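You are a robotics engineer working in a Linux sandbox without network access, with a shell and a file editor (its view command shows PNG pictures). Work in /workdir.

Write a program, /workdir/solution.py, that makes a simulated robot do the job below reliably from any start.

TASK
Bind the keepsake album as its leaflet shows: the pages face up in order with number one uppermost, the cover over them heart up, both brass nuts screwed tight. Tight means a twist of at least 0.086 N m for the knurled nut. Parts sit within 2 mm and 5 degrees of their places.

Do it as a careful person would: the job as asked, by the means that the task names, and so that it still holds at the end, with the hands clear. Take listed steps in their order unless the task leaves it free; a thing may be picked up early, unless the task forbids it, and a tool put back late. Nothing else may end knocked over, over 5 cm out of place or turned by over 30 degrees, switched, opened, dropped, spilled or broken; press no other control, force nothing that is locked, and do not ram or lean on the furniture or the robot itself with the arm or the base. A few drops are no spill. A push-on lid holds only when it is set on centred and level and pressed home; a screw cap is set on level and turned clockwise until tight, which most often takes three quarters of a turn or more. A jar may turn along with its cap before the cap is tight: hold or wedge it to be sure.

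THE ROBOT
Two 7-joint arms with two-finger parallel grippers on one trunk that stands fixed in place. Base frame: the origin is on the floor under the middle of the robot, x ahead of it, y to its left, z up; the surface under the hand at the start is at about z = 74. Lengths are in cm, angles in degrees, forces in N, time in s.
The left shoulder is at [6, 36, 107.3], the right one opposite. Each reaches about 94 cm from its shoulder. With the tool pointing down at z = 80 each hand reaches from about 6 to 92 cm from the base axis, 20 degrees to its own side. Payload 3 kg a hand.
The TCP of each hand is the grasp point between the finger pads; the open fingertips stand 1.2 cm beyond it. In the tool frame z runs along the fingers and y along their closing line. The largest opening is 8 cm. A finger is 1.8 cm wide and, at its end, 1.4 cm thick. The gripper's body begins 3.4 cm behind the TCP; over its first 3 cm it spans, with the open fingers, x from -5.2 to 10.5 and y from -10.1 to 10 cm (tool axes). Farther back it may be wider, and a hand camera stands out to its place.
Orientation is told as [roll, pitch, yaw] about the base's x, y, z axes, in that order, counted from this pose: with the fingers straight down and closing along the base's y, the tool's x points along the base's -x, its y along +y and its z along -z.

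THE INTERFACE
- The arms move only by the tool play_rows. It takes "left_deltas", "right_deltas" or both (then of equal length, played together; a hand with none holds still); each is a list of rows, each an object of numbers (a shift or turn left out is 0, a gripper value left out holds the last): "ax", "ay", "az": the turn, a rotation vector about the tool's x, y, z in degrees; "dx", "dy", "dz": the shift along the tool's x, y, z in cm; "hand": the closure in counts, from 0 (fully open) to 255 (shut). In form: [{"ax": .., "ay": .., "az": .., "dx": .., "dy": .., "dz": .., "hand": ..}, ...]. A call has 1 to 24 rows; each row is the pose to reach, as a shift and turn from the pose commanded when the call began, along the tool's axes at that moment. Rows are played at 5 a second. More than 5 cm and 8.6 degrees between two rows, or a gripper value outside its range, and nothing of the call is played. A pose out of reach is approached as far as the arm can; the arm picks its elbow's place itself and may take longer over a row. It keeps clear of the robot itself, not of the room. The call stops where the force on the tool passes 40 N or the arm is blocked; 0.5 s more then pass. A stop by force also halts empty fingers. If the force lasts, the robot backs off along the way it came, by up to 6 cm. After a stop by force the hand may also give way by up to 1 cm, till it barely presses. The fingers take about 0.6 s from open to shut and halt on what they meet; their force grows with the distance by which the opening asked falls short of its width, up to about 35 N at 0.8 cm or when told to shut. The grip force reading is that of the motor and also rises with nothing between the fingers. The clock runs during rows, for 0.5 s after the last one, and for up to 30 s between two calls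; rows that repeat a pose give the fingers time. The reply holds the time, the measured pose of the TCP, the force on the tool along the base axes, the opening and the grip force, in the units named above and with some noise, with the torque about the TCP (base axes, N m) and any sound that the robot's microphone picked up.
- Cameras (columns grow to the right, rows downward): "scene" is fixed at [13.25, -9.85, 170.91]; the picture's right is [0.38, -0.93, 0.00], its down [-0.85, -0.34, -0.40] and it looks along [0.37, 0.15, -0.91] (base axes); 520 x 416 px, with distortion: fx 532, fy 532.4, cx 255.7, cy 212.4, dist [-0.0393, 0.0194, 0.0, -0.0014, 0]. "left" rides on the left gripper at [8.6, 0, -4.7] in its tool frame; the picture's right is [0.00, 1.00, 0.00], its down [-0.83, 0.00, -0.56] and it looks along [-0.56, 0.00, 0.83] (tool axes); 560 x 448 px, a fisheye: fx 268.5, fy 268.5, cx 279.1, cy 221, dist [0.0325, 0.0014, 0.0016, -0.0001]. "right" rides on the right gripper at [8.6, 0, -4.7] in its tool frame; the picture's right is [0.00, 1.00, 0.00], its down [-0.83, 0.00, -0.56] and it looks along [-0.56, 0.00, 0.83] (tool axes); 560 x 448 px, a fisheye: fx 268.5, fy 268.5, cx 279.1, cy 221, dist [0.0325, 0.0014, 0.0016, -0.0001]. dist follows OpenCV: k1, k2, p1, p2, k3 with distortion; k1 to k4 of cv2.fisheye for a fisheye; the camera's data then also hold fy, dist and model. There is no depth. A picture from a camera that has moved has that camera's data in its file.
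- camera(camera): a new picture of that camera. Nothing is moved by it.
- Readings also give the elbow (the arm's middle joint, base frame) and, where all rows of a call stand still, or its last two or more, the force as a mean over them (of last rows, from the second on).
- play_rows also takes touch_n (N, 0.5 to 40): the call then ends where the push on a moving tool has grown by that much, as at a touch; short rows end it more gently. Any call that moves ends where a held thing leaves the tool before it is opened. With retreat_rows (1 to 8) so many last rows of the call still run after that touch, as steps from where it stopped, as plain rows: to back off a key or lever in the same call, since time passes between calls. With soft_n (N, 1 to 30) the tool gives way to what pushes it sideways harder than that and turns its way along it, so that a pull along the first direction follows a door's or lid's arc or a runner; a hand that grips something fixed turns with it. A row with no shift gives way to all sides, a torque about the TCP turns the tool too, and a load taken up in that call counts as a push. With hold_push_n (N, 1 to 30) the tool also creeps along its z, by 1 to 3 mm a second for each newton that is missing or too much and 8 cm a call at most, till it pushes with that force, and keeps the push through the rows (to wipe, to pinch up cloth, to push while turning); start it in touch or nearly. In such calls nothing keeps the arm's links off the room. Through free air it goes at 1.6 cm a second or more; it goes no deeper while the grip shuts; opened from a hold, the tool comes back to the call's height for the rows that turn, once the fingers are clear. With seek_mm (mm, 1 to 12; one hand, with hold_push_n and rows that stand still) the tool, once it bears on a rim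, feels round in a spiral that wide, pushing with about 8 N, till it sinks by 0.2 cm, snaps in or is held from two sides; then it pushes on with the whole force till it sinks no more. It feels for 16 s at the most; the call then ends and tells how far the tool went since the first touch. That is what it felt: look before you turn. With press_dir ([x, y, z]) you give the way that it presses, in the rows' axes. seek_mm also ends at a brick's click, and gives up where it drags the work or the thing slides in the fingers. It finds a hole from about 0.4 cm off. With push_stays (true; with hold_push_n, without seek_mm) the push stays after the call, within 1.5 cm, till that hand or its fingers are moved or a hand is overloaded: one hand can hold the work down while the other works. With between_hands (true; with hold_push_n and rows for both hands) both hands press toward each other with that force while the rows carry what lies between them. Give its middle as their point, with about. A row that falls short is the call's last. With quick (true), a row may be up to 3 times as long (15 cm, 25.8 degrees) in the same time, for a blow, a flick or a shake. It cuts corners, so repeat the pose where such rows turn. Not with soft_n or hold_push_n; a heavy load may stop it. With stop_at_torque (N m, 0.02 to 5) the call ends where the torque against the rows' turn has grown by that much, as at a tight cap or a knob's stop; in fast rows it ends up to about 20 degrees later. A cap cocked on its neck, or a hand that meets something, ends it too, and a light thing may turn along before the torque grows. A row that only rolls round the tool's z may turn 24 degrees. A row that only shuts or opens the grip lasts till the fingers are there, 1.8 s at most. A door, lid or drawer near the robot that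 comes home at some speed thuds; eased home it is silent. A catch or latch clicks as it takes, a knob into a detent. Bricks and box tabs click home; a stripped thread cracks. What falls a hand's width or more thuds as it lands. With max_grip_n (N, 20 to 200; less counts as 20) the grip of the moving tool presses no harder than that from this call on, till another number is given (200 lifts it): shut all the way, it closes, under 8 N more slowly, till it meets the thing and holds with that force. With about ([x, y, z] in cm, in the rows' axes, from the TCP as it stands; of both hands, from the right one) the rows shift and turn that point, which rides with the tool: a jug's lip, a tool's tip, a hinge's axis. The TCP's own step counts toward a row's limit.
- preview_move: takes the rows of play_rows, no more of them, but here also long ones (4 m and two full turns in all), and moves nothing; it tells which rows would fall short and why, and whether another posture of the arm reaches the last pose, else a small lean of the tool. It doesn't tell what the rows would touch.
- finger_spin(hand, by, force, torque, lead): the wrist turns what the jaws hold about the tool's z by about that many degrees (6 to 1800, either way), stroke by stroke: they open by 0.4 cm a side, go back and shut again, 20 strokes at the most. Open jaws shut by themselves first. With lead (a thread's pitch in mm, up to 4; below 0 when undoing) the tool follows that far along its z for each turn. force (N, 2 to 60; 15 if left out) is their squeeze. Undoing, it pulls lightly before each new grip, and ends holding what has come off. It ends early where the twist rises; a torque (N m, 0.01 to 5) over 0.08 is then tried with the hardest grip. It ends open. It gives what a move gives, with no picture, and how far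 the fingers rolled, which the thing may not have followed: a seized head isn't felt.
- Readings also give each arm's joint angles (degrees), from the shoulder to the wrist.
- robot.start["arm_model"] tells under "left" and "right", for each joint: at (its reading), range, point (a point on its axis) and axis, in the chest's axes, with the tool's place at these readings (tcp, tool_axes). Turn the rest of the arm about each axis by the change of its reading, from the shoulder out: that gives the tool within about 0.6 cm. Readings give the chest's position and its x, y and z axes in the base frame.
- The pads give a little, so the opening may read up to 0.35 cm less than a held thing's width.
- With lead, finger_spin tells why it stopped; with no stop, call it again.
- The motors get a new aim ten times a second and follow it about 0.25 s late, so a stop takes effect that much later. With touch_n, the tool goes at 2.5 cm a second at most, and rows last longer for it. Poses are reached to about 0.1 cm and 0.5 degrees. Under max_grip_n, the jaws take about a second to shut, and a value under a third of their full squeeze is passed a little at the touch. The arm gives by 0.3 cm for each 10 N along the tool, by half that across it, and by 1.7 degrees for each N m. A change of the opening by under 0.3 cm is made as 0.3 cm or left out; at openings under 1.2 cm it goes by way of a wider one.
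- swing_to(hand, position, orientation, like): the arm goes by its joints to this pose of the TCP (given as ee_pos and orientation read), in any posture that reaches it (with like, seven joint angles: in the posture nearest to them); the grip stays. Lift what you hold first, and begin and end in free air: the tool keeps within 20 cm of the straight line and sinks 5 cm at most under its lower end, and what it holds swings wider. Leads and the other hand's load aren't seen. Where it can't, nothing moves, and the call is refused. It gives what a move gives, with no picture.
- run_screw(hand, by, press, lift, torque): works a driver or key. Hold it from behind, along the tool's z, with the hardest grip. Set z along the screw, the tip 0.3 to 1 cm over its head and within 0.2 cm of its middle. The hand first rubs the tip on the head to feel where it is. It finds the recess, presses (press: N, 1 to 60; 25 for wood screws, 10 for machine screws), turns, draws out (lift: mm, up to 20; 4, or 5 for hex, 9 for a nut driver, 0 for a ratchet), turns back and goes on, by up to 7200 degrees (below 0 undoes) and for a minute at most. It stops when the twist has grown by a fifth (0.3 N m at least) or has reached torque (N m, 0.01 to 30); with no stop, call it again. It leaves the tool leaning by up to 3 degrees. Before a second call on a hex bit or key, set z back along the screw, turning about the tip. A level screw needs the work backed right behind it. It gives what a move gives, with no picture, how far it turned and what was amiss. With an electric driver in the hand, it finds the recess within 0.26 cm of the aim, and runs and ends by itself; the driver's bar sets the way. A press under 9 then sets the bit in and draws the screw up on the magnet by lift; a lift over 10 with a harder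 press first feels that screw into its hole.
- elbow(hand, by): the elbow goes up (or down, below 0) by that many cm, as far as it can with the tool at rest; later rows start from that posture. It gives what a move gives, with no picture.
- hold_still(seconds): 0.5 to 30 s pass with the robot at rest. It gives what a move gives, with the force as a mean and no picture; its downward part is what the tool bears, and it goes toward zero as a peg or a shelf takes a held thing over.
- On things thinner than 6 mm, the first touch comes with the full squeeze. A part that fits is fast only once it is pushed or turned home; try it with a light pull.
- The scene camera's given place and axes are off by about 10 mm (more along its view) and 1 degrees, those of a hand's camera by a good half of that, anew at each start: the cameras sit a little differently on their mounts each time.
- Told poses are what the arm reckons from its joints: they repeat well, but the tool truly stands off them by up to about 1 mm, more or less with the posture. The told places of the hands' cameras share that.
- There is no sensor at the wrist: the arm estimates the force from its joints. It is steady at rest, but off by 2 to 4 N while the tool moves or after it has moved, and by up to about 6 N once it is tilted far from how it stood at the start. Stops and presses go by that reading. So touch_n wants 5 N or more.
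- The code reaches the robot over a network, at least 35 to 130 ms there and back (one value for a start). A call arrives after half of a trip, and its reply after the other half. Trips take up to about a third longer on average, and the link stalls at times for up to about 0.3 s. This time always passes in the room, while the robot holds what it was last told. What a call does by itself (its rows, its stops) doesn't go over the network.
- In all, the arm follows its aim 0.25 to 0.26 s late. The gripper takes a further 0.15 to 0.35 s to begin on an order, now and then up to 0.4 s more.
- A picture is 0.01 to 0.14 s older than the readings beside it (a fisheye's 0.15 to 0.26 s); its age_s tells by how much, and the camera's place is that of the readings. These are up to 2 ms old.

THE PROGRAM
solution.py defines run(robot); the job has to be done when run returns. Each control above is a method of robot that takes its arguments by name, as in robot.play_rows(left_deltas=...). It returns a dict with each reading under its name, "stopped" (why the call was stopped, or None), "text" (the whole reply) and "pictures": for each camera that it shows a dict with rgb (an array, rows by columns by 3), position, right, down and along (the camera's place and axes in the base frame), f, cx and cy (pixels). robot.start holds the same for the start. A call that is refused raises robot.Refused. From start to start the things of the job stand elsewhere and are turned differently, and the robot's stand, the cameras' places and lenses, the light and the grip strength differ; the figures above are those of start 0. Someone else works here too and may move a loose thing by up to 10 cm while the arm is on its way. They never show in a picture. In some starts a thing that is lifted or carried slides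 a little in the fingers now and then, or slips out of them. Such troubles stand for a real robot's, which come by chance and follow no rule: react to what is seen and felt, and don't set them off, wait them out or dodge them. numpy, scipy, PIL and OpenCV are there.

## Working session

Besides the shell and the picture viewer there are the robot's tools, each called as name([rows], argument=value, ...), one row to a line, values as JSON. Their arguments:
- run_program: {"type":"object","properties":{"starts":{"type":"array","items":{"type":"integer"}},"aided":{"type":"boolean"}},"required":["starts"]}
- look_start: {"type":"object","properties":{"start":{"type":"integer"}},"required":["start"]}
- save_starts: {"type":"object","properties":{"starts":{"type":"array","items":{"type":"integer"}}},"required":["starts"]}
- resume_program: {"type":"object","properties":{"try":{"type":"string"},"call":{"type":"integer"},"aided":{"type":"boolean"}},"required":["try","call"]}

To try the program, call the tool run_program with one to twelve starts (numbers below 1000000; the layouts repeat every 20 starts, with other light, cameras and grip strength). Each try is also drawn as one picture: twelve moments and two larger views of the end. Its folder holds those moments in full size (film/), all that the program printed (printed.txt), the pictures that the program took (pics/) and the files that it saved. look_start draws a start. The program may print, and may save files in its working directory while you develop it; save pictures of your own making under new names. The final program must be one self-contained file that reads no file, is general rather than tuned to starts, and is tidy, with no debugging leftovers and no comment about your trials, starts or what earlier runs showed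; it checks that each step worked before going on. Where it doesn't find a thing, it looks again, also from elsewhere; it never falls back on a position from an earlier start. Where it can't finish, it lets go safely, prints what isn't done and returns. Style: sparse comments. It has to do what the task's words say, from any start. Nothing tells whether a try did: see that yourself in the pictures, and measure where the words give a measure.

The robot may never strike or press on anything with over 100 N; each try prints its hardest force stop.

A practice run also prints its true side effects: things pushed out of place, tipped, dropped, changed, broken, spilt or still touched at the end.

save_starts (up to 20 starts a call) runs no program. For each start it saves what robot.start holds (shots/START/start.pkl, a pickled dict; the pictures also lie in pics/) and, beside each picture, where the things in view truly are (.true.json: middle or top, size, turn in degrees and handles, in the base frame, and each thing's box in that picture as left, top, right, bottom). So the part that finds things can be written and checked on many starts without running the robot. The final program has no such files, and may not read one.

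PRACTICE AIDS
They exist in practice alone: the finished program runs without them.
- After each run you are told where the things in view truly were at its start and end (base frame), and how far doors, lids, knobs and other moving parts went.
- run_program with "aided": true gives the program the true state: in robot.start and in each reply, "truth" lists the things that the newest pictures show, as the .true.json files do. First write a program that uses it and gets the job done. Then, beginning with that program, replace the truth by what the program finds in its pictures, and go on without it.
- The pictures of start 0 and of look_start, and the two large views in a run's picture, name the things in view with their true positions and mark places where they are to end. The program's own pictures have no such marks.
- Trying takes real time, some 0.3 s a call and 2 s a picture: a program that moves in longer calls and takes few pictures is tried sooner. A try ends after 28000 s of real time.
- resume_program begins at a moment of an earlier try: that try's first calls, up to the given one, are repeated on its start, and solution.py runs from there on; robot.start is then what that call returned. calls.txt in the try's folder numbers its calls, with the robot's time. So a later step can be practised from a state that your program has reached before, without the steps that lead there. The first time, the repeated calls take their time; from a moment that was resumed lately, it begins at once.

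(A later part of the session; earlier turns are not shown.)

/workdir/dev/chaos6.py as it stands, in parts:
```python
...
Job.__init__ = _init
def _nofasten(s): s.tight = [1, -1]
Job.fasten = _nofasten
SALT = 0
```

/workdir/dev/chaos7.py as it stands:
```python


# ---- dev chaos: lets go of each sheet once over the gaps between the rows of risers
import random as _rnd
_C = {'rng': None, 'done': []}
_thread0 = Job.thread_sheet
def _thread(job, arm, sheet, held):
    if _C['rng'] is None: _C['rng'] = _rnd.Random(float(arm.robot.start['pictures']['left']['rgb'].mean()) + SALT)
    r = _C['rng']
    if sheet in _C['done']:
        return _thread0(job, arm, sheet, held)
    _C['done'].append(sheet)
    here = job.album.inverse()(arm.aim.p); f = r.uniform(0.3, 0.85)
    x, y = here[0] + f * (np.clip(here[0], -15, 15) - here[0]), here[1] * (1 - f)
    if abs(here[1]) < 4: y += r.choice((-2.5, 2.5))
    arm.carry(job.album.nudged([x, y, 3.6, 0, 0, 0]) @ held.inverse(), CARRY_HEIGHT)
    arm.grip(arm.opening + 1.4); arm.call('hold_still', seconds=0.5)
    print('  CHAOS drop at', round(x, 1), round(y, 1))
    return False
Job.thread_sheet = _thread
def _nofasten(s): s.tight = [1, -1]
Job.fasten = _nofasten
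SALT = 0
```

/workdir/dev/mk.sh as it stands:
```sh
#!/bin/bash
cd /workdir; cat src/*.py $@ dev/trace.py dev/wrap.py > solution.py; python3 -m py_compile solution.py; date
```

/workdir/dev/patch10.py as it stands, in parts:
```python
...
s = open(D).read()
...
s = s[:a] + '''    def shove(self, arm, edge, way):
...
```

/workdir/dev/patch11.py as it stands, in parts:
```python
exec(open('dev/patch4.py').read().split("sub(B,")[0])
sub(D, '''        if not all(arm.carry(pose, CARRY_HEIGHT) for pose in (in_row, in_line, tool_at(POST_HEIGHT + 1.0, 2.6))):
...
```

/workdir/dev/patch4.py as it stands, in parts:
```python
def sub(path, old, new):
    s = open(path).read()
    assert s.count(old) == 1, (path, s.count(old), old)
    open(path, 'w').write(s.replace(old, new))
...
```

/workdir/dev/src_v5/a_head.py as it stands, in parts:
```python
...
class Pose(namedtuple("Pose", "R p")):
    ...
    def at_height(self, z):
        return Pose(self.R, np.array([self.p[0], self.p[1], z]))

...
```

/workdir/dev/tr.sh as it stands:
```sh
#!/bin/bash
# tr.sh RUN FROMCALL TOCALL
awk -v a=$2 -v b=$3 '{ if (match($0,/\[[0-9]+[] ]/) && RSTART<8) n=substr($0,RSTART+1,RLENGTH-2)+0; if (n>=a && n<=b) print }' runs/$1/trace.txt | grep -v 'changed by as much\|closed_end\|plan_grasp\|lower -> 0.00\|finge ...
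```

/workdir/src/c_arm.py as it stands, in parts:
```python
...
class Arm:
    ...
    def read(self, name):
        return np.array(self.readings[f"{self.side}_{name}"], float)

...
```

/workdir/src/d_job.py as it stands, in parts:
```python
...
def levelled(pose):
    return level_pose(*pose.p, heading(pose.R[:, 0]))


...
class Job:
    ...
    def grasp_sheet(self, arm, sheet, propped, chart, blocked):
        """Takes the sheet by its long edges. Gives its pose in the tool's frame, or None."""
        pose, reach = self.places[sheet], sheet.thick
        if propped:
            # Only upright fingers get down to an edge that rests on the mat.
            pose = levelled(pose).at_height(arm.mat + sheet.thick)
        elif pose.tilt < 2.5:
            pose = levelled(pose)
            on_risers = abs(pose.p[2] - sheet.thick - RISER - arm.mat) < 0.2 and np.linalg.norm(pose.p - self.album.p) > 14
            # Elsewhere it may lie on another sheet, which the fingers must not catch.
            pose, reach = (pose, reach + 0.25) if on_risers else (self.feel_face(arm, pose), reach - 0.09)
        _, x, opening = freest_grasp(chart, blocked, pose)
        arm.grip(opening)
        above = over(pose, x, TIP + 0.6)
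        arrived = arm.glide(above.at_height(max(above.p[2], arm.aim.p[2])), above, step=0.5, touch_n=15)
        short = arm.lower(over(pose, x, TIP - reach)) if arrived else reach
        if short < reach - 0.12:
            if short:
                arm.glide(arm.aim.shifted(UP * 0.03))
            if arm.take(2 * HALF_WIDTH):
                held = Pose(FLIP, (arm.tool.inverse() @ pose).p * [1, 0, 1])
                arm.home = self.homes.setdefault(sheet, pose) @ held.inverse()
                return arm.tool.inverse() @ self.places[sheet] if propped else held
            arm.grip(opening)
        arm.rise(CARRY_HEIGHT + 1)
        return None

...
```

run_program(starts=[270,271,272,274,275,276,279,281,282,283], aided=true)

```text
start 270: the program ran to its end; ended at 513 s after 380 calls; force stops 2, the hardest at 40 N; side effects: none; picture: runs/024_start270/film.png
truly, at the start (base frame, cm): page four middle [62.7, -25.6, 76.1], turned -90.0 degrees; page three middle [52.7, 24.4, 76.1], turned -90.0 degrees; page two middle [62.7, 24.4, 76.1], turned -90.0 degrees; page one middle [52.7, -25.6, 76.1], turned -90.0 degrees; front cover middle [42.7, 24.4, 76.1], turned -90.0 degrees; knurled nut middle [40.5, 3.2, 75.5], turned -115.0 degrees; knurled nut middle [38.5, -27.1, 75.5], turned -23.0 degrees; keepsake album project board middle [51.2, -0.6, 74.9], turned -90.0 degrees; back cover with posts middle [55.2, -0.6, 76.3], turned -90.0 degrees; keepsake album leaflet middle [82.8, -9.6, 87.3], turned -87.0 degrees; cardboard base middle [72.4, 47.9, 74.5], turned 72.0 degrees
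truly, at the end (base frame, cm): page four middle [55.2, -0.6, 75.6], turned -90.0 degrees; page three middle [55.2, -0.6, 75.9], turned -90.0 degrees; page two middle [55.2, -0.6, 76.2], turned -90.0 degrees; page one middle [55.3, -0.6, 76.6], turned -90.0 degrees; front cover middle [55.2, -0.6, 76.9], turned -90.0 degrees; knurled nut middle [40.5, 3.2, 75.5], turned -116.0 degrees; knurled nut middle [38.5, -27.1, 75.5], turned -23.0 degrees
 [205] STOP  8 (left hand): the force on the tool passed its lim
 [267] STOP  1 (right hand): the force on the tool passed its li

start 271: the program ran to its end; ended at 461 s after 336 calls; force stops 0; side effects: none; picture: runs/024_start271/film.png
truly, at the start (base frame, cm): page four middle [62.7, -30.6, 76.1], turned -90.0 degrees; page three middle [52.7, 19.4, 76.1], turned -90.0 degrees; page two middle [62.7, 19.4, 76.1], turned -90.0 degrees; page one middle [52.7, -30.6, 76.1], turned -90.0 degrees; front cover middle [42.7, 19.4, 76.1], turned -90.0 degrees; knurled nut middle [30.9, 3.0, 74.6], turned 43.0 degrees; knurled nut middle [35.7, -5.3, 75.5], turned -157.0 degrees; back cover with posts middle [55.2, -5.6, 76.3], turned -90.0 degrees; keepsake album project board middle [51.2, -5.6, 74.9], turned -90.0 degrees; keepsake album leaflet middle [82.7, -12.2, 87.3], turned -86.0 degrees; cardboard base middle [70.8, 43.8, 74.5], turned 84.0 degrees
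truly, at the end (base frame, cm): page four middle [55.3, -5.6, 75.6], turned -90.0 degrees; page three middle [55.3, -5.5, 75.9], turned -90.0 degrees; page two middle [55.2, -5.5, 76.2], turned -90.0 degrees; page one middle [55.3, -5.5, 76.6], turned -90.0 degrees; front cover middle [55.3, -5.5, 76.9], turned -90.0 degrees; knurled nut middle [30.9, 3.0, 74.6], turned 43.0 degrees; knurled nut middle [35.7, -5.3, 75.5], turned -157.0 degrees

start 272: the program ran to its end; ended at 393 s after 308 calls; force stops 0; side effects: none; picture: runs/024_start272/film.png
truly, at the start (base frame, cm): page four middle [57.7, -25.6, 76.1], turned -90.0 degrees; page three middle [47.7, 24.4, 76.1], turned -90.0 degrees; page two middle [57.7, 24.4, 76.1], turned -90.0 degrees; page one middle [47.7, -25.6, 76.1], turned -90.0 degrees; front cover middle [37.7, 24.4, 76.1], turned -90.0 degrees; knurled nut middle [41.1, -1.6, 75.5], turned 141.0 degrees; knurled nut middle [64.4, -26.4, 74.6], turned -88.0 degrees; keepsake album leaflet middle [77.6, -3.3, 87.3], turned -92.0 degrees; back cover with posts middle [50.2, -0.6, 76.3], turned -90.0 degrees; keepsake album project board middle [46.2, -0.6, 74.9], turned -90.0 degrees
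truly, at the end (base frame, cm): page four middle [50.2, -0.6, 75.6], turned -90.0 degrees; page three middle [50.2, -0.6, 75.9], turned -90.0 degrees; page two middle [50.3, -0.5, 76.2], turned -90.0 degrees; page one middle [50.2, -0.5, 76.6], turned -90.0 degrees; front cover middle [50.2, -0.6, 76.9], turned -90.0 degrees; knurled nut middle [41.1, -1.6, 75.5], turned 141.0 degrees; knurled nut middle [64.4, -26.4, 74.6], turned -88.0 degrees

start 274: the program ran to its end; ended at 506 s after 365 calls; force stops 0; side effects: none; picture: runs/024_start274/film.png
truly, at the start (base frame, cm): page four middle [57.7, -35.6, 76.1], turned -90.0 degrees; page three middle [47.7, 14.4, 76.1], turned -90.0 degrees; page two middle [57.7, 14.4, 76.1], turned -90.0 degrees; page one middle [47.7, -35.6, 76.1], turned -90.0 degrees; front cover middle [37.7, 14.4, 76.1], turned -90.0 degrees; knurled nut middle [37.4, -16.9, 75.5], turned 130.0 degrees; knurled nut middle [48.1, -25.8, 75.5], turned 137.0 degrees; keepsake album project board middle [46.2, -10.6, 74.9], turned -90.0 degrees; back cover with posts middle [50.2, -10.6, 76.3], turned -90.0 degrees; keepsake album leaflet middle [75.8, -10.3, 87.3], turned -92.0 degrees; cardboard base middle [56.5, 37.7, 74.5], turned 78.0 degrees
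truly, at the end (base frame, cm): page four middle [50.2, -10.6, 75.6], turned -90.0 degrees; page three middle [50.2, -10.6, 75.9], turned -90.0 degrees; page two middle [50.2, -10.6, 76.2], turned -90.0 degrees; page one middle [50.2, -10.6, 76.6], turned -90.0 degrees; front cover middle [50.3, -10.6, 76.9], turned -90.0 degrees; knurled nut middle [37.4, -16.9, 75.5], turned 130.0 degrees; knurled nut middle [48.1, -25.8, 75.5], turned 137.0 degrees

start 275: the program ran to its end; ended at 458 s after 346 calls; force stops 0; side effects: none; picture: runs/024_start275/film.png
truly, at the start (base frame, cm): page four middle [57.7, -20.6, 76.1], turned -90.0 degrees; page three middle [47.7, 29.4, 76.1], turned -90.0 degrees; page two middle [57.7, 29.4, 76.1], turned -90.0 degrees; page one middle [47.7, -20.6, 76.1], turned -90.0 degrees; front cover middle [37.7, 29.4, 76.1], turned -90.0 degrees; knurled nut middle [56.5, -5.0, 75.5], turned 73.0 degrees; knurled nut middle [33.5, 2.8, 75.5], turned -105.0 degrees; keepsake album leaflet middle [77.0, -1.2, 87.3], turned -91.0 degrees; cardboard base middle [55.7, 53.6, 74.5], turned 82.0 degrees; back cover with posts middle [50.2, 4.4, 76.3], turned -90.0 degrees; keepsake album project board middle [46.2, 4.4, 74.9], turned -90.0 degrees
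truly, at the end (base frame, cm): page four middle [50.2, 4.4, 75.6], turned -90.0 degrees; page three middle [50.3, 4.4, 75.9], turned -90.0 degrees; page two middle [50.2, 4.5, 76.2], turned -91.0 degrees; page one middle [50.3, 4.4, 76.6], turned -90.0 degrees; front cover middle [50.3, 4.4, 76.9], turned -90.0 degrees; knurled nut middle [56.5, -5.0, 75.5], turned 73.0 degrees; knurled nut middle [33.5, 2.8, 75.5], turned -105.0 degrees
 REFUSED swing_to it found no way there; nothing moved

start 276: the program ran to its end; ended at 512 s after 357 calls; force stops 0; side effects: none; picture: runs/024_start276/film.png
truly, at the start (base frame, cm): page four middle [57.7, -20.6, 76.1], turned -90.0 degrees; page three middle [47.7, 29.4, 76.1], turned -90.0 degrees; page two middle [57.7, 29.4, 76.1], turned -90.0 degrees; page one middle [47.7, -20.6, 76.1], turned -90.0 degrees; front cover middle [37.7, 29.4, 76.1], turned -90.0 degrees; knurled nut middle [47.6, -30.7, 75.5], turned -1.0 degrees; knurled nut middle [35.6, -4.1, 75.5], turned 103.0 degrees; back cover with posts middle [50.2, 4.4, 76.3], turned -90.0 degrees; keepsake album project board middle [46.2, 4.4, 74.9], turned -90.0 degrees; keepsake album leaflet middle [77.3, -3.7, 87.3], turned -94.0 degrees; cardboard base middle [71.1, 52.8, 74.5], turned 82.0 degrees
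truly, at the end (base frame, cm): page four middle [50.2, 4.4, 75.6], turned -90.0 degrees; page three middle [50.2, 4.4, 75.9], turned -90.0 degrees; page two middle [50.2, 4.4, 76.2], turned -90.0 degrees; page one middle [50.2, 4.5, 76.6], turned -90.0 degrees; front cover middle [50.2, 4.5, 76.9], turned -90.0 degrees; knurled nut middle [47.6, -30.7, 75.5], turned -1.0 degrees; knurled nut middle [35.6, -4.1, 75.5], turned 103.0 degrees

start 279: the program ran to its end; ended at 438 s after 349 calls; force stops 0; side effects: none; picture: runs/024_start279/film.png
truly, at the start (base frame, cm): page four middle [57.7, -20.6, 76.1], turned -90.0 degrees; page three middle [47.7, 29.4, 76.1], turned -90.0 degrees; page two middle [57.7, 29.4, 76.1], turned -90.0 degrees; page one middle [47.7, -20.6, 76.1], turned -90.0 degrees; front cover middle [37.7, 29.4, 76.1], turned -90.0 degrees; knurled nut middle [33.6, -22.5, 75.5], turned -170.0 degrees; knurled nut middle [48.8, -6.4, 75.5], turned 174.0 degrees; keepsake album leaflet middle [78.2, 2.3, 87.3], turned -92.0 degrees; back cover with posts middle [50.2, 4.4, 76.3], turned -90.0 degrees; keepsake album project board middle [46.2, 4.4, 74.9], turned -90.0 degrees
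truly, at the end (base frame, cm): page four middle [50.2, 4.4, 75.6], turned -90.0 degrees; page three middle [50.2, 4.4, 75.9], turned -90.0 degrees; page two middle [50.2, 4.5, 76.2], turned -90.0 degrees; page one middle [50.2, 4.5, 76.6], turned -90.0 degrees; front cover middle [50.2, 4.4, 76.9], turned -90.0 degrees; knurled nut middle [33.6, -22.5, 75.5], turned -170.0 degrees; knurled nut middle [48.8, -6.4, 75.5], turned 174.0 degrees

start 281: the program ran to its end; ended at 430 s after 321 calls; force stops 0; side effects: none; picture: runs/024_start281/film.png
truly, at the start (base frame, cm): page four middle [57.7, -20.6, 76.1], turned -90.0 degrees; page three middle [47.7, 29.4, 76.1], turned -90.0 degrees; page two middle [57.7, 29.4, 76.1], turned -90.0 degrees; page one middle [47.7, -20.6, 76.1], turned -90.0 degrees; front cover middle [37.7, 29.4, 76.1], turned -90.0 degrees; knurled nut middle [52.3, -8.5, 75.5], turned -155.0 degrees; knurled nut middle [29.8, -11.3, 75.5], turned 12.0 degrees; cardboard base middle [72.7, 50.7, 74.5], turned 84.0 degrees; back cover with posts middle [50.2, 4.4, 76.3], turned -90.0 degrees; keepsake album leaflet middle [78.4, 3.2, 87.3], turned -97.0 degrees; keepsake album project board middle [46.2, 4.4, 74.9], turned -90.0 degrees
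truly, at the end (base frame, cm): page four middle [50.2, 4.3, 75.6], turned -90.0 degrees; page three middle [50.2, 4.3, 75.9], turned -90.0 degrees; page two middle [50.2, 4.4, 76.2], turned -90.0 degrees; page one middle [50.2, 4.4, 76.6], turned -90.0 degrees; front cover middle [50.2, 4.3, 76.9], turned -90.0 degrees; knurled nut middle [52.5, -8.5, 75.5], turned -152.0 degrees; knurled nut middle [29.8, -11.3, 75.5], turned 12.0 degrees

start 282: the program ran to its end; ended at 604 s after 422 calls; force stops 2, the hardest at 40 N; side effects: none; picture: runs/024_start282/film.png
truly, at the start (base frame, cm): page four middle [57.7, -20.6, 76.1], turned -90.0 degrees; page three middle [47.7, 29.4, 76.1], turned -90.0 degrees; page two middle [57.7, 29.4, 76.1], turned -90.0 degrees; page one middle [47.7, -20.6, 76.1], turned -90.0 degrees; front cover middle [37.7, 29.4, 76.1], turned -90.0 degrees; knurled nut middle [60.3, 4.6, 75.5], turned -167.0 degrees; knurled nut middle [44.0, 9.4, 75.5], turned 101.0 degrees; back cover with posts middle [50.2, 4.4, 76.3], turned -90.0 degrees; keepsake album project board middle [46.2, 4.4, 74.9], turned -90.0 degrees; cardboard base middle [55.9, 54.9, 74.5], turned 102.0 degrees; keepsake album leaflet middle [77.3, 10.7, 87.3], turned -91.0 degrees
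truly, at the end (base frame, cm): page four middle [50.2, 4.3, 75.6], turned -90.0 degrees; page three middle [50.2, 4.3, 75.9], turned -90.0 degrees; page two middle [50.1, 4.3, 76.2], turned -90.0 degrees; page one middle [50.2, 4.3, 76.6], turned -90.0 degrees; front cover middle [50.2, 4.3, 76.9], turned -90.0 degrees; knurled nut middle [60.3, 4.6, 75.5], turned -167.0 degrees; knurled nut middle [44.0, 9.4, 75.5], turned 101.0 degrees
 [65] STOP  1 (right hand): the force on the tool passed its lim
 [155] STOP  1 (left hand): the force on the tool passed its lim

start 283: the program ran to its end; ended at 466 s after 368 calls; force stops 0; side effects: none; picture: runs/024_start283/film.png
truly, at the start (base frame, cm): page four middle [62.7, -30.6, 76.1], turned -90.0 degrees; page three middle [52.7, 19.4, 76.1], turned -90.0 degrees; page two middle [62.7, 19.4, 76.1], turned -90.0 degrees; page one middle [52.7, -30.6, 76.1], turned -90.0 degrees; front cover middle [42.7, 19.4, 76.1], turned -90.0 degrees; knurled nut middle [41.3, -7.2, 75.5], turned -17.0 degrees; knurled nut middle [36.1, -36.0, 75.5], turned 135.0 degrees; back cover with posts middle [55.2, -5.6, 76.3], turned -90.0 degrees; keepsake album project board middle [51.2, -5.6, 74.9], turned -90.0 degrees; keepsake album leaflet middle [82.2, -10.3, 87.3], turned -88.0 degrees
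truly, at the end (base frame, cm): page four middle [55.0, -5.6, 75.6], turned -90.0 degrees; page three middle [55.0, -5.6, 75.9], turned -90.0 degrees; page two middle [55.0, -5.6, 76.2], turned -90.0 degrees; page one middle [55.0, -5.6, 76.6], turned -90.0 degrees; front cover middle [55.0, -5.5, 76.9], turned -90.0 degrees; knurled nut middle [41.1, -7.2, 75.5], turned -17.0 degrees; knurled nut middle [36.0, -36.1, 75.5], turned 135.0 degrees
```

```bash
cd /workdir; for r in 270 271 272 274 275 276 279 281 282 283; do echo == $r $(grep -c 'aim off' runs/024_start$r/trace.txt); grep -E '> shove|passed its limit|Stopped|REFUSED|put_back' runs/024_start$r/trace.txt | sed 's/  */ /g' | cut -c1-90 | head -14; done; grep -h 'aim off' runs/024_start27[02]/trace.txt | head -40
```

```text
== 270 23
 [70] put_back -> None 
 [152] put_back -> None 
 [205] STOP play_rows stopped in row 8 (left hand): the force on the tool passed its limit
 [212] put_back -> None 
 [267] STOP play_rows stopped in row 1 (right hand): the force on the tool passed its limi
 [269 t351] > shove [right [ 53.86 -19.88 76.37] [ 1. -0. -0.]]
 [342] put_back -> None 
[379] put_back -> None 
[380] put_back -> None 
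== 271 13
 [135] put_back -> None 
 [194] put_back -> None 
 [298] put_back -> None 
[335] put_back -> None 
[336] put_back -> None 
== 272 15
 [170 t208] > shove [left [57.67 20.84 76.94] [-1. -0. 0.]]
[307] put_back -> None 
[308] put_back -> None 
== 274 17
 [61 t77] > shove [right [ 48.88 -27.18 77.12] [ 1. -0.02 -0. ]]
 [76 t102] > shove [right [ 51.37 -34.23 76.26] [0.02 1. 0. ]]
 [99] put_back -> None 
 [223] put_back -> None 
 [327] put_back -> None 
[364] put_back -> None 
[365] put_back -> None 
== 275 9
 [61 t72] > shove [right [ 57.72 -17.18 76.89] [-1. -0.01 0. ]]
 [197] put_back -> None 
 REFUSED swing_to it found no way there; nothing moved
 [264] put_back -> None 
[345] put_back -> None 
[346] put_back -> None 
== 276 20
 [62 t80] > shove [right [ 49.44 -12.98 76.87] [ 1. 0.01 -0. ]]
 [150] put_back -> None 
 [209] put_back -> None 
 [319] put_back -> None 
[356] put_back -> None 
[357] put_back -> None 
== 279 18
 [192] put_back -> None 
 [297] put_back -> None 
[348] put_back -> None 
[349] put_back -> None 
== 281 16
 [178] put_back -> None 
 [238] put_back -> None 
[320] put_back -> None 
[321] put_back -> None 
== 282 20
 [65] STOP play_rows stopped in row 1 (right hand): the force on the tool passed its limit
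 [67 t87] > shove [right [ 57.41 -16.87 76.68] [-1. 0. 0.]]
 [155] STOP play_rows stopped in row 1 (left hand): the force on the tool passed its limit
 [157 t222] > shove [left [48.67 24.72 76.51] [ 1. -0. -0.]]
 [176 t260] > shove [left [52.46 31.73 74.8 ] [ 0.01 -1. -0. ]]
 [250] put_back -> None 
 [310] put_back -> None 
 [370] put_back -> None 
[421] put_back -> None 
[422] put_back -> None 
== 283 18
 [70] put_back -> None 
 [207] put_back -> None 
 [226] put_back -> None 
 [286] put_back -> None 
[367] put_back -> None 
[368] put_back -> None 
   [21] aim off <[ 0.09  0.01 -0.04] r[-0.1 -0.4  0.3]>
   [30] aim off <[ 0.03 -0.06  0.07] r[ 0.1 -0.1 -0.3]>
   [35] aim off <[ 0.01 -0.05  0.07] r[-0.1  0.1 -0.1]>
   [74] aim off <[ 0.02 -0.02 -0.08] r[0.  0.  0.3]>
   [88] aim off <[-0.06 -0.04  0.05] r[-0.  -0.1 -0.2]>
   [112] aim off <[ 0.08 -0.01 -0.03] r[-0.1 -0.5  0.3]>
   [143] aim off <[0.01 0.01 0.01] r[-0.1  0.2  0.4]>
   [156] aim off <[-0.01 -0.01  0.02] r[ 0.   0.1 -0.5]>
   [159] aim off <[-0.07  0.05  0.  ] r[-0.1 -0.3  0.1]>
   [170] aim off <[ 0.07 -0.09  0.03] r[ 0.2 -0.  -0. ]>
   [174] aim off <[-0.02 -0.    0.01] r[ 0.  -0.1  0.4]>
   [184] aim off <[-0.14  0.03  0.06] r[ 0.   0.1 -0.1]>
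   [199] aim off <[ 0.16 -0.01  0.02] r[-0.  0.  0.]>
   [202] aim off <[-0.1   0.03 -0.03] r[ 0.   0.  -0.2]>
   [216] aim off <[ 0.09 -0.01  0.02] r[ 0.   0.  -0.2]>
   [219] aim off <[-0.12  0.03 -0.04] r[ 0.   0.  -0.1]>
   [230] aim off <[ 0.07 -0.15 -0.02] r[ 0.  -0.1  0.3]>
   [234] aim off <[ 0.03  0.08 -0.06] r[-0.2 -0.  -0. ]>
   [299] aim off <[-0.01 -0.05 -0.06] r[ 0.   0.3 -0.4]>
   [317] aim off <[ 0.01  0.01 -0.02] r[-0.2 -0.2  0.3]>
   [329] aim off <[0.02 0.05 0.06] r[0.3 0.  0. ]>
   [349] aim off <[ 0.03 -0.09 -0.02] r[ 0.3 -0.2  0. ]>
   [360] aim off <[0.07 0.11 0.12] r[-0.1  0.1 -0.2]>
   [38] aim off <[ 0.03 -0.04 -0.  ] r[-0.4 -0.1  0.2]>
   [93] aim off <[0.07 0.05 0.07] r[ 0.   0.1 -0.2]>
   [96] aim off <[ 0.03 -0.02 -0.03] r[ 0.3 -0.2  0.3]>
   [147] aim off <[-0.04  0.08 -0.02] r[ 0.4 -0.  -0.2]>
   [152] aim off <[-0.09 -0.02  0.03] r[ 0.2 -0.  -0. ]>
   [155] aim off <[0.08 0.   0.  ] r[-0.4 -0.2 -0. ]>
   [167] aim off <[-0.01  0.06 -0.05] r[ 0.3  0.1 -0. ]>
   [200] aim off <[-0.01 -0.09 -0.02] r[-0.1  0.   0.1]>
   [204] aim off <[0.08 0.03 0.06] r[-0.1 -0.   0.2]>
   [230] aim off <[-0.09  0.    0.01] r[ 0.1  0.1 -0. ]>
   [253] aim off <[-0.09 -0.03  0.04] r[-0.1  0.   0.2]>
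   [274] aim off <[ 0.07  0.05 -0.03] r[-0.1 -0.3 -0. ]>
   [277] aim off <[-0.   -0.04 -0.08] r[-0.1  0.1  0.2]>
   [288] aim off <[0.03 0.11 0.05] r[ 0.1  0.1 -0.2]>
   [307] aim off <[0.03 0.05 0.06] r[0.2 0.  0. ]>
```

```bash
cd /workdir; dev/tr.sh 024_start282 54 70 170; echo; dev/tr.sh 024_start282 143 158 170; echo; dev/tr.sh 024_start270 192 208 170; echo;  dev/tr.sh 024_start270 255 270 170; grep -B6 -A6 REFUSED runs/024_start275/trace.txt | cut -c1-170
```

```text
 [54] thread_sheet -> False four[54.8, -16.9, 75.8] y-90.0 t16
The fingers have lost page four; looking for it.
 [58] aim off <[ 0.02 -0.01 0. ] r[0.3 0.2 0.4]>
 [61] locate_sheet -> V four[54.8, -16.9, 75.8] y-90.0 t16
 [61] is_seated -> False four[54.8, -16.9, 75.8] y-90.0 t16
 [61 t75] > grasp_sheet [right page four True C A]
 [65] STOP play_rows stopped in row 1 (right hand): the force on the tool passed its limit at 40 N (the readings are from after the stop); the commanded pose is now the m
 [67] grasp_sheet -> None four[54.8, -16.9, 75.8] y-90.0 t16
 [67 t87] > shove [right [ 57.41 -16.87 76.68] [-1. 0. 0.]]

 [144] thread_sheet -> False three[51.4, 24.8, 75.7] y-90.0 t13
The fingers have lost page three; looking for it.
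 [151] aim off <[-0.02 0.05 -0.07] r[-0. 0.1 0.1]>
 [151] locate_sheet -> V three[51.4, 24.8, 75.7] y-90.0 t13
 [151] is_seated -> False three[51.4, 24.8, 75.7] y-90.0 t13
 [151 t211] > grasp_sheet [left page three True C A]
 [155] STOP play_rows stopped in row 1 (left hand): the force on the tool passed its limit at 40 N (the readings are from after the stop); the commanded pose is now the m
 [157] grasp_sheet -> None three[51.4, 24.8, 75.7] y-90.0 t13
 [157 t222] > shove [left [48.67 24.72 76.51] [ 1. -0. -0.]]

 [195] thread_sheet -> False e two[57.2, 17.0, 75.6] y-90.0 t11
The fingers have lost page two; looking for it.
 [199] aim off <[ 0.16 -0.01 0.02] r[-0. 0. 0.]>
 [202] aim off <[-0.1 0.03 -0.03] r[ 0. 0. -0.2]>
 [202] locate_sheet -> V e two[57.2, 17.0, 75.6] y-90.0 t11
 [202] is_seated -> False e two[57.2, 17.0, 75.6] y-90.0 t11
 [202 t261] > grasp_sheet [left page two True C A]
 [205] STOP play_rows stopped in row 8 (left hand): the force on the tool passed its limit at 40 N (the readings are from after the stop); the commanded pose is now the m
 [207] grasp_sheet -> <[0.03 0.02 0.38] rf[10.4 0.1 0.2]> e two[57.2, 17.0, 75.6] y-90.0 t11
 [207] pick_sheet -> <[0.03 0.02 0.38] rf[10.4 0.1 0.2]> e two[57.2, 17.0, 75.6] y-90.0 t11
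 [207] thread_sheet -> False e two[57.2, 17.0, 75.6] y-90.0 t11

 [256] thread_sheet -> False e one[56.6, -19.9, 75.7] y-90.0 t13
The fingers have lost page one; looking for it.
 [263] locate_sheet -> V e one[56.6, -19.9, 75.7] y-90.0 t13
 [263] is_seated -> False e one[56.6, -19.9, 75.7] y-90.0 t13
 [263 t341] > grasp_sheet [right page one True C A]
 [267] STOP play_rows stopped in row 1 (right hand): the force on the tool passed its limit at 40 N (the readings are from after the stop); the commanded pose is now the 
 [269] grasp_sheet -> None e one[56.6, -19.9, 75.7] y-90.0 t13
 [269 t351] > shove [right [ 53.86 -19.88 76.37] [ 1. -0. -0.]]
  [220] lower -> 0.00 
 [221] thread_sheet -> True e two[50.3, 4.5, 76.2] y-90.0 t0
   fit bind Fit(<[50.31  4.51 76.46] r[ 0.2 -0.3 89.8]> 1.00)
 [224] is_seated -> True e two[50.3, 4.5, 76.2] y-90.0 t0
[224] bind -> None e two[50.3, 4.5, 76.2] y-90.0 t0
[224 t300] > bind [page one]
  REFUSED swing_to it found no way there; nothing moved
 [228] locate_sheet -> None e one[47.4, -20.6, 76.1] y-89.0 t0
 [228 t305] > look_for [page one]
 [232] look_for -> None e one[47.4, -20.6, 76.1] y-89.0 t0
 [240] locate_sheet -> V e one[47.4, -20.6, 76.1] y-89.0 t0
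 [240] is_seated -> False e one[47.4, -20.6, 76.1] y-89.0 t0
  [240 t319] > grasp_sheet [right page one False C A]
```

```bash
cd /workdir; python3 - <<'E'
import re,glob,numpy as np
for pre in ('022','023','024'):
    xs=[];off=[]
    for f in glob.glob(f'runs/{pre}_*/trace.txt'):
        t=open(f).read()
        for m in re.finditer(r'grasp_sheet -> <\[\s*(\S+)\s+(\S+)\s+(\S+)\s*\] rf\[0\. 0\. 0\.\]',t):
            x=float(m[1]); xs.append(x-round(x))
        L=t.split('\n')
        post=None
        for i,l in enumerate(L):
            m=re.search(r'fit measure_posts Fit\(<\[\s*(\S+)\s+(\S+)',l)
            if m: post=np.array([float(m[1]),float(m[2])]); continue
            m=re.search(r'fit held_sheet Fit\(<\[\s*(\S+)\s+(\S+)\s+([\d.]+)',l)
            if m and post is not None:
                d=np.array([float(m[1]),float(m[2])])-post
                if np.abs(d).max()<1: off.append(d)
                post=None
    xs=np.abs(xs); off=np.linalg.norm(off,axis=1)
    print(pre,len(xs),'grasp x err pct',np.percentile(xs,[50,75,90,100]).round(2),'| lowered off',len(off),np.percentile(off,[50,75,90,100]).round(2))
E
```

```text
Traceback (most recent call last):
  File "<stdin>", line 19, in <module>
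IndexError: index -1 is out of bounds for axis 0 with size 0
```

```bash
cd /workdir; cat > dev/t_off.py <<'E'
import re,glob,sys,numpy as np
for pre in sys.argv[1:]:
    xs=[];off=[]
    for f in glob.glob(f'runs/{pre}_*/trace.txt'):
        t=open(f).read()
        for m in re.finditer(r'pick_sheet -> <\[\s*(\S+)\s+(\S+)\s+([\d.]+)\s*\] rf\[0\. 0\. 0\.\]',t):
            x=float(m[1]); xs.append(x-round(x))
        post=None
        for l in t.split('\n'):
            m=re.search(r'fit measure_posts Fit\(<\[\s*(\S+)\s+(\S+)',l)
            if m: post=np.array([float(m[1]),float(m[2])]); continue
            m=re.search(r'fit held_sheet Fit\(<\[\s*(\S+)\s+(\S+)\s+([\d.]+)',l)
            if m and post is not None:
                d=np.array([float(m[1]),float(m[2])])-post
                if np.abs(d).max()<1: off.append(d)
                post=None
    xs=np.abs(xs); off=np.linalg.norm(off,axis=1)
    print(pre,len(xs),'grasp x err pct',np.percentile(xs,[50,75,90,100]).round(2),'| lowered off',len(off),np.percentile(off,[50,75,90,100]).round(2))
E
python3 dev/t_off.py 021 022 023 024
```

```text
021 82 grasp x err pct [0.02 0.03 0.05 0.28] | lowered off 41 [0.05 0.08 0.11 0.63]
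022 115 grasp x err pct [0.02 0.03 0.05 0.09] | lowered off 51 [0.06 0.07 0.1  0.16]
023 97 grasp x err pct [0.02 0.04 0.11 0.27] | lowered off 80 [0.09 0.23 0.26 0.45]
024 104 grasp x err pct [0.02 0.05 0.07 0.13] | lowered off 50 [0.05 0.07 0.08 0.1 ]
```

```bash
cd /workdir; cat > dev/patch12.py <<'E'
exec(open('dev/patch4.py').read().split("sub(B,")[0])
sub(D, '''            pose = levelled(pose).at_height(arm.mat + sheet.thick)
''', '''            pose, reach = levelled(pose).at_height(arm.mat + sheet.thick), reach - 0.09
''')
E
python3 dev/patch12.py && dev/mk.sh dev/chaos7.py
```

```text
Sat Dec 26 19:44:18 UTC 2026
```

run_program(starts=[270,282,284,285,286,287], aided=true)

```text
start 270: the program ran to its end; ended at 492 s after 367 calls; force stops 0; side effects: none; picture: runs/025_start270/film.png
truly, at the start (base frame, cm): page four middle [62.7, -25.6, 76.1], turned -90.0 degrees; page three middle [52.7, 24.4, 76.1], turned -90.0 degrees; page two middle [62.7, 24.4, 76.1], turned -90.0 degrees; page one middle [52.7, -25.6, 76.1], turned -90.0 degrees; front cover middle [42.7, 24.4, 76.1], turned -90.0 degrees; knurled nut middle [40.5, 3.2, 75.5], turned -115.0 degrees; knurled nut middle [38.5, -27.1, 75.5], turned -23.0 degrees; keepsake album project board middle [51.2, -0.6, 74.9], turned -90.0 degrees; back cover with posts middle [55.2, -0.6, 76.3], turned -90.0 degrees; keepsake album leaflet middle [82.8, -9.6, 87.3], turned -87.0 degrees; cardboard base middle [72.4, 47.9, 74.5], turned 72.0 degrees
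truly, at the end (base frame, cm): page four middle [55.2, -0.7, 75.6], turned -90.0 degrees; page three middle [55.2, -0.7, 75.9], turned -90.0 degrees; page two middle [55.2, -0.6, 76.2], turned -90.0 degrees; page one middle [55.2, -0.6, 76.6], turned -90.0 degrees; front cover middle [55.2, -0.6, 76.9], turned -90.0 degrees; knurled nut middle [40.5, 3.2, 75.5], turned -115.0 degrees; knurled nut middle [38.5, -27.1, 75.5], turned -23.0 degrees

start 282: the program ran to its end; ended at 488 s after 368 calls; force stops 0; side effects: none; picture: runs/025_start282/film.png
truly, at the start (base frame, cm): page four middle [57.7, -20.6, 76.1], turned -90.0 degrees; page three middle [47.7, 29.4, 76.1], turned -90.0 degrees; page two middle [57.7, 29.4, 76.1], turned -90.0 degrees; page one middle [47.7, -20.6, 76.1], turned -90.0 degrees; front cover middle [37.7, 29.4, 76.1], turned -90.0 degrees; knurled nut middle [60.3, 4.6, 75.5], turned -167.0 degrees; knurled nut middle [44.0, 9.4, 75.5], turned 101.0 degrees; back cover with posts middle [50.2, 4.4, 76.3], turned -90.0 degrees; keepsake album project board middle [46.2, 4.4, 74.9], turned -90.0 degrees; cardboard base middle [55.9, 54.9, 74.5], turned 102.0 degrees; keepsake album leaflet middle [77.3, 10.7, 87.3], turned -91.0 degrees
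truly, at the end (base frame, cm): page four middle [50.2, 4.3, 75.6], turned -90.0 degrees; page three middle [50.2, 4.3, 75.9], turned -90.0 degrees; page two middle [50.2, 4.4, 76.2], turned -90.0 degrees; page one middle [50.2, 4.4, 76.6], turned -90.0 degrees; front cover middle [50.2, 4.4, 76.9], turned -90.0 degrees; knurled nut middle [60.3, 4.6, 75.5], turned -167.0 degrees; knurled nut middle [44.0, 9.4, 75.5], turned 101.0 degrees

start 284: the program ran to its end; ended at 458 s after 353 calls; force stops 0; side effects: none; picture: runs/025_start284/film.png
truly, at the start (base frame, cm): page four middle [57.7, -25.6, 76.1], turned -90.0 degrees; page three middle [47.7, 24.4, 76.1], turned -90.0 degrees; page two middle [57.7, 24.4, 76.1], turned -90.0 degrees; page one middle [47.7, -25.6, 76.1], turned -90.0 degrees; front cover middle [37.7, 24.4, 76.1], turned -90.0 degrees; knurled nut middle [35.0, -26.1, 75.5], turned 33.0 degrees; knurled nut middle [60.4, -15.3, 75.5], turned -40.0 degrees; back cover with posts middle [50.2, -0.6, 76.3], turned -90.0 degrees; keepsake album project board middle [46.2, -0.6, 74.9], turned -90.0 degrees; keepsake album leaflet middle [78.7, 3.7, 87.3], turned -92.0 degrees
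truly, at the end (base frame, cm): page four middle [50.3, -0.5, 75.6], turned -90.0 degrees; page three middle [50.3, -0.6, 75.9], turned -90.0 degrees; page two middle [50.3, -0.5, 76.2], turned -90.0 degrees; page one middle [50.3, -0.5, 76.6], turned -90.0 degrees; front cover middle [50.2, -0.5, 76.9], turned -90.0 degrees; knurled nut middle [35.0, -26.1, 75.5], turned 33.0 degrees; knurled nut middle [60.4, -15.3, 75.5], turned -40.0 degrees

start 285: the program ran to its end; ended at 420 s after 326 calls; force stops 0; side effects: none; picture: runs/025_start285/film.png
truly, at the start (base frame, cm): page four middle [57.7, -30.6, 76.1], turned -90.0 degrees; page three middle [47.7, 19.4, 76.1], turned -90.0 degrees; page two middle [57.7, 19.4, 76.1], turned -90.0 degrees; page one middle [47.7, -30.6, 76.1], turned -90.0 degrees; front cover middle [37.7, 19.4, 76.1], turned -90.0 degrees; knurled nut middle [38.7, -12.6, 75.5], turned -30.0 degrees; knurled nut middle [30.8, -11.7, 75.5], turned -74.0 degrees; keepsake album leaflet middle [75.7, 0.4, 87.3], turned -90.0 degrees; cardboard base middle [52.4, 42.9, 74.5], turned 103.0 degrees; back cover with posts middle [50.2, -5.6, 76.3], turned -90.0 degrees; keepsake album project board middle [46.2, -5.6, 74.9], turned -90.0 degrees
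truly, at the end (base frame, cm): page four middle [50.3, -5.5, 75.6], turned -90.0 degrees; page three middle [50.2, -5.5, 75.9], turned -90.0 degrees; page two middle [50.2, -5.5, 76.2], turned -90.0 degrees; page one middle [50.3, -5.6, 76.6], turned -90.0 degrees; front cover middle [50.2, -5.6, 76.9], turned -90.0 degrees; knurled nut middle [38.7, -12.6, 75.5], turned -30.0 degrees; knurled nut middle [30.8, -11.7, 75.5], turned -74.0 degrees

start 286: the program ran to its end; ended at 445 s after 353 calls; force stops 0; side effects: none; picture: runs/025_start286/film.png
truly, at the start (base frame, cm): page four middle [57.7, -30.6, 76.1], turned -90.0 degrees; page three middle [47.7, 19.4, 76.1], turned -90.0 degrees; page two middle [57.7, 19.4, 76.1], turned -90.0 degrees; page one middle [47.7, -30.6, 76.1], turned -90.0 degrees; front cover middle [37.7, 19.4, 76.1], turned -90.0 degrees; knurled nut middle [37.8, -17.5, 75.5], turned 127.0 degrees; knurled nut middle [28.1, -25.0, 74.9], turned 89.0 degrees; keepsake album leaflet middle [75.8, -8.6, 87.3], turned -91.0 degrees; cardboard base middle [63.6, 43.9, 74.5], turned 102.0 degrees; back cover with posts middle [50.2, -5.6, 76.3], turned -90.0 degrees; keepsake album project board middle [46.2, -5.6, 74.9], turned -90.0 degrees
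truly, at the end (base frame, cm): page four middle [50.0, -5.5, 75.6], turned -90.0 degrees; page three middle [50.0, -5.6, 75.9], turned -90.0 degrees; page two middle [50.0, -5.5, 76.2], turned -90.0 degrees; page one middle [50.0, -5.5, 76.6], turned -90.0 degrees; front cover middle [50.0, -5.5, 76.9], turned -90.0 degrees; knurled nut middle [37.6, -17.5, 75.5], turned 127.0 degrees; knurled nut middle [28.1, -25.0, 74.9], turned 89.0 degrees

start 287: the program ran to its end; ended at 500 s after 373 calls; force stops 0; side effects: none; picture: runs/025_start287/film.png
truly, at the start (base frame, cm): page four middle [57.7, -30.6, 76.1], turned -90.0 degrees; page three middle [47.7, 19.4, 76.1], turned -90.0 degrees; page two middle [57.7, 19.4, 76.1], turned -90.0 degrees; page one middle [47.7, -30.6, 76.1], turned -90.0 degrees; front cover middle [37.7, 19.4, 76.1], turned -90.0 degrees; knurled nut middle [55.5, -10.9, 75.5], turned 77.0 degrees; knurled nut middle [29.5, -23.1, 75.5], turned 162.0 degrees; keepsake album project board middle [46.2, -5.6, 74.9], turned -90.0 degrees; back cover with posts middle [50.2, -5.6, 76.3], turned -90.0 degrees; keepsake album leaflet middle [77.2, -7.0, 87.3], turned -94.0 degrees; cardboard base middle [70.4, 44.5, 74.5], turned 105.0 degrees
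truly, at the end (base frame, cm): page four middle [50.1, -5.6, 75.6], turned -90.0 degrees; page three middle [50.1, -5.6, 75.9], turned -90.0 degrees; page two middle [50.2, -5.6, 76.2], turned -90.0 degrees; page one middle [50.2, -5.7, 76.6], turned -89.0 degrees; front cover middle [50.2, -5.7, 76.9], turned -89.0 degrees; knurled nut middle [55.6, -9.9, 75.5], turned 71.0 degrees; knurled nut middle [29.5, -23.1, 75.5], turned 162.0 degrees
```

```bash
cd /workdir; cat dev/chaos2.py
```

```text
# ---- dev chaos: lets go of nuts at random near the album, to practise recovery
import random as _rnd
_C = {'n': 0, 'rng': None, 'job': None}
_play0 = Arm.play
def _play(s, poses, **o):
    if _C['rng'] is None: _C['rng'] = _rnd.Random(float(s.robot.start['left_ee_pos'][0]) + float(s.robot.start['pictures']['left']['rgb'].mean()) + SALT)
    r, job = _C['rng'], _C['job']
    if s.home is not None and 1 < s.opening < 3 and _C['n'] < 3:
        near = [k for k, p in enumerate(poses) if (np.abs(job.album.inverse()(p.p)[:2]) < [7.8, 3.6]).all()]
        if near and r.random() < 0.45:
            _C['n'] += 1
            k = r.choice(near); _play0(s, poses[:k + 1], **o)
            home = s.home; s.grip(s.opening + 1.2); s.call('hold_still', seconds=0.5); _play0(s, [s.aim.shifted(UP * 1.5)]); s.grip(0); s.home = home
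            print('  CHAOS drop at', poses[k].p, 'w', s.opening)
            return False
    return _play0(s, poses, **o)
Arm.play = _play
_init0 = Job.__init__
def _init(s, robot):
    _init0(s, robot); _C['job'] = s
Job.__init__ = _init
SALT = 0
```

```bash
cd /workdir; python3 - <<'E'
a=open('dev/chaos6.py').read().replace("def _nofasten(s): s.tight = [1, -1]\nJob.fasten = _nofasten\n","")
b=open('dev/chaos2.py').read().replace('_C','_D').replace('_play0','_play1').replace('_init0','_init1').replace("_D['n'] < 3","_D['n'] < 2")
open('dev/chaos8.py','w').write(a+b)
E
dev/mk.sh dev/chaos8.py
```

```text
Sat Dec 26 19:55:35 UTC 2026
```

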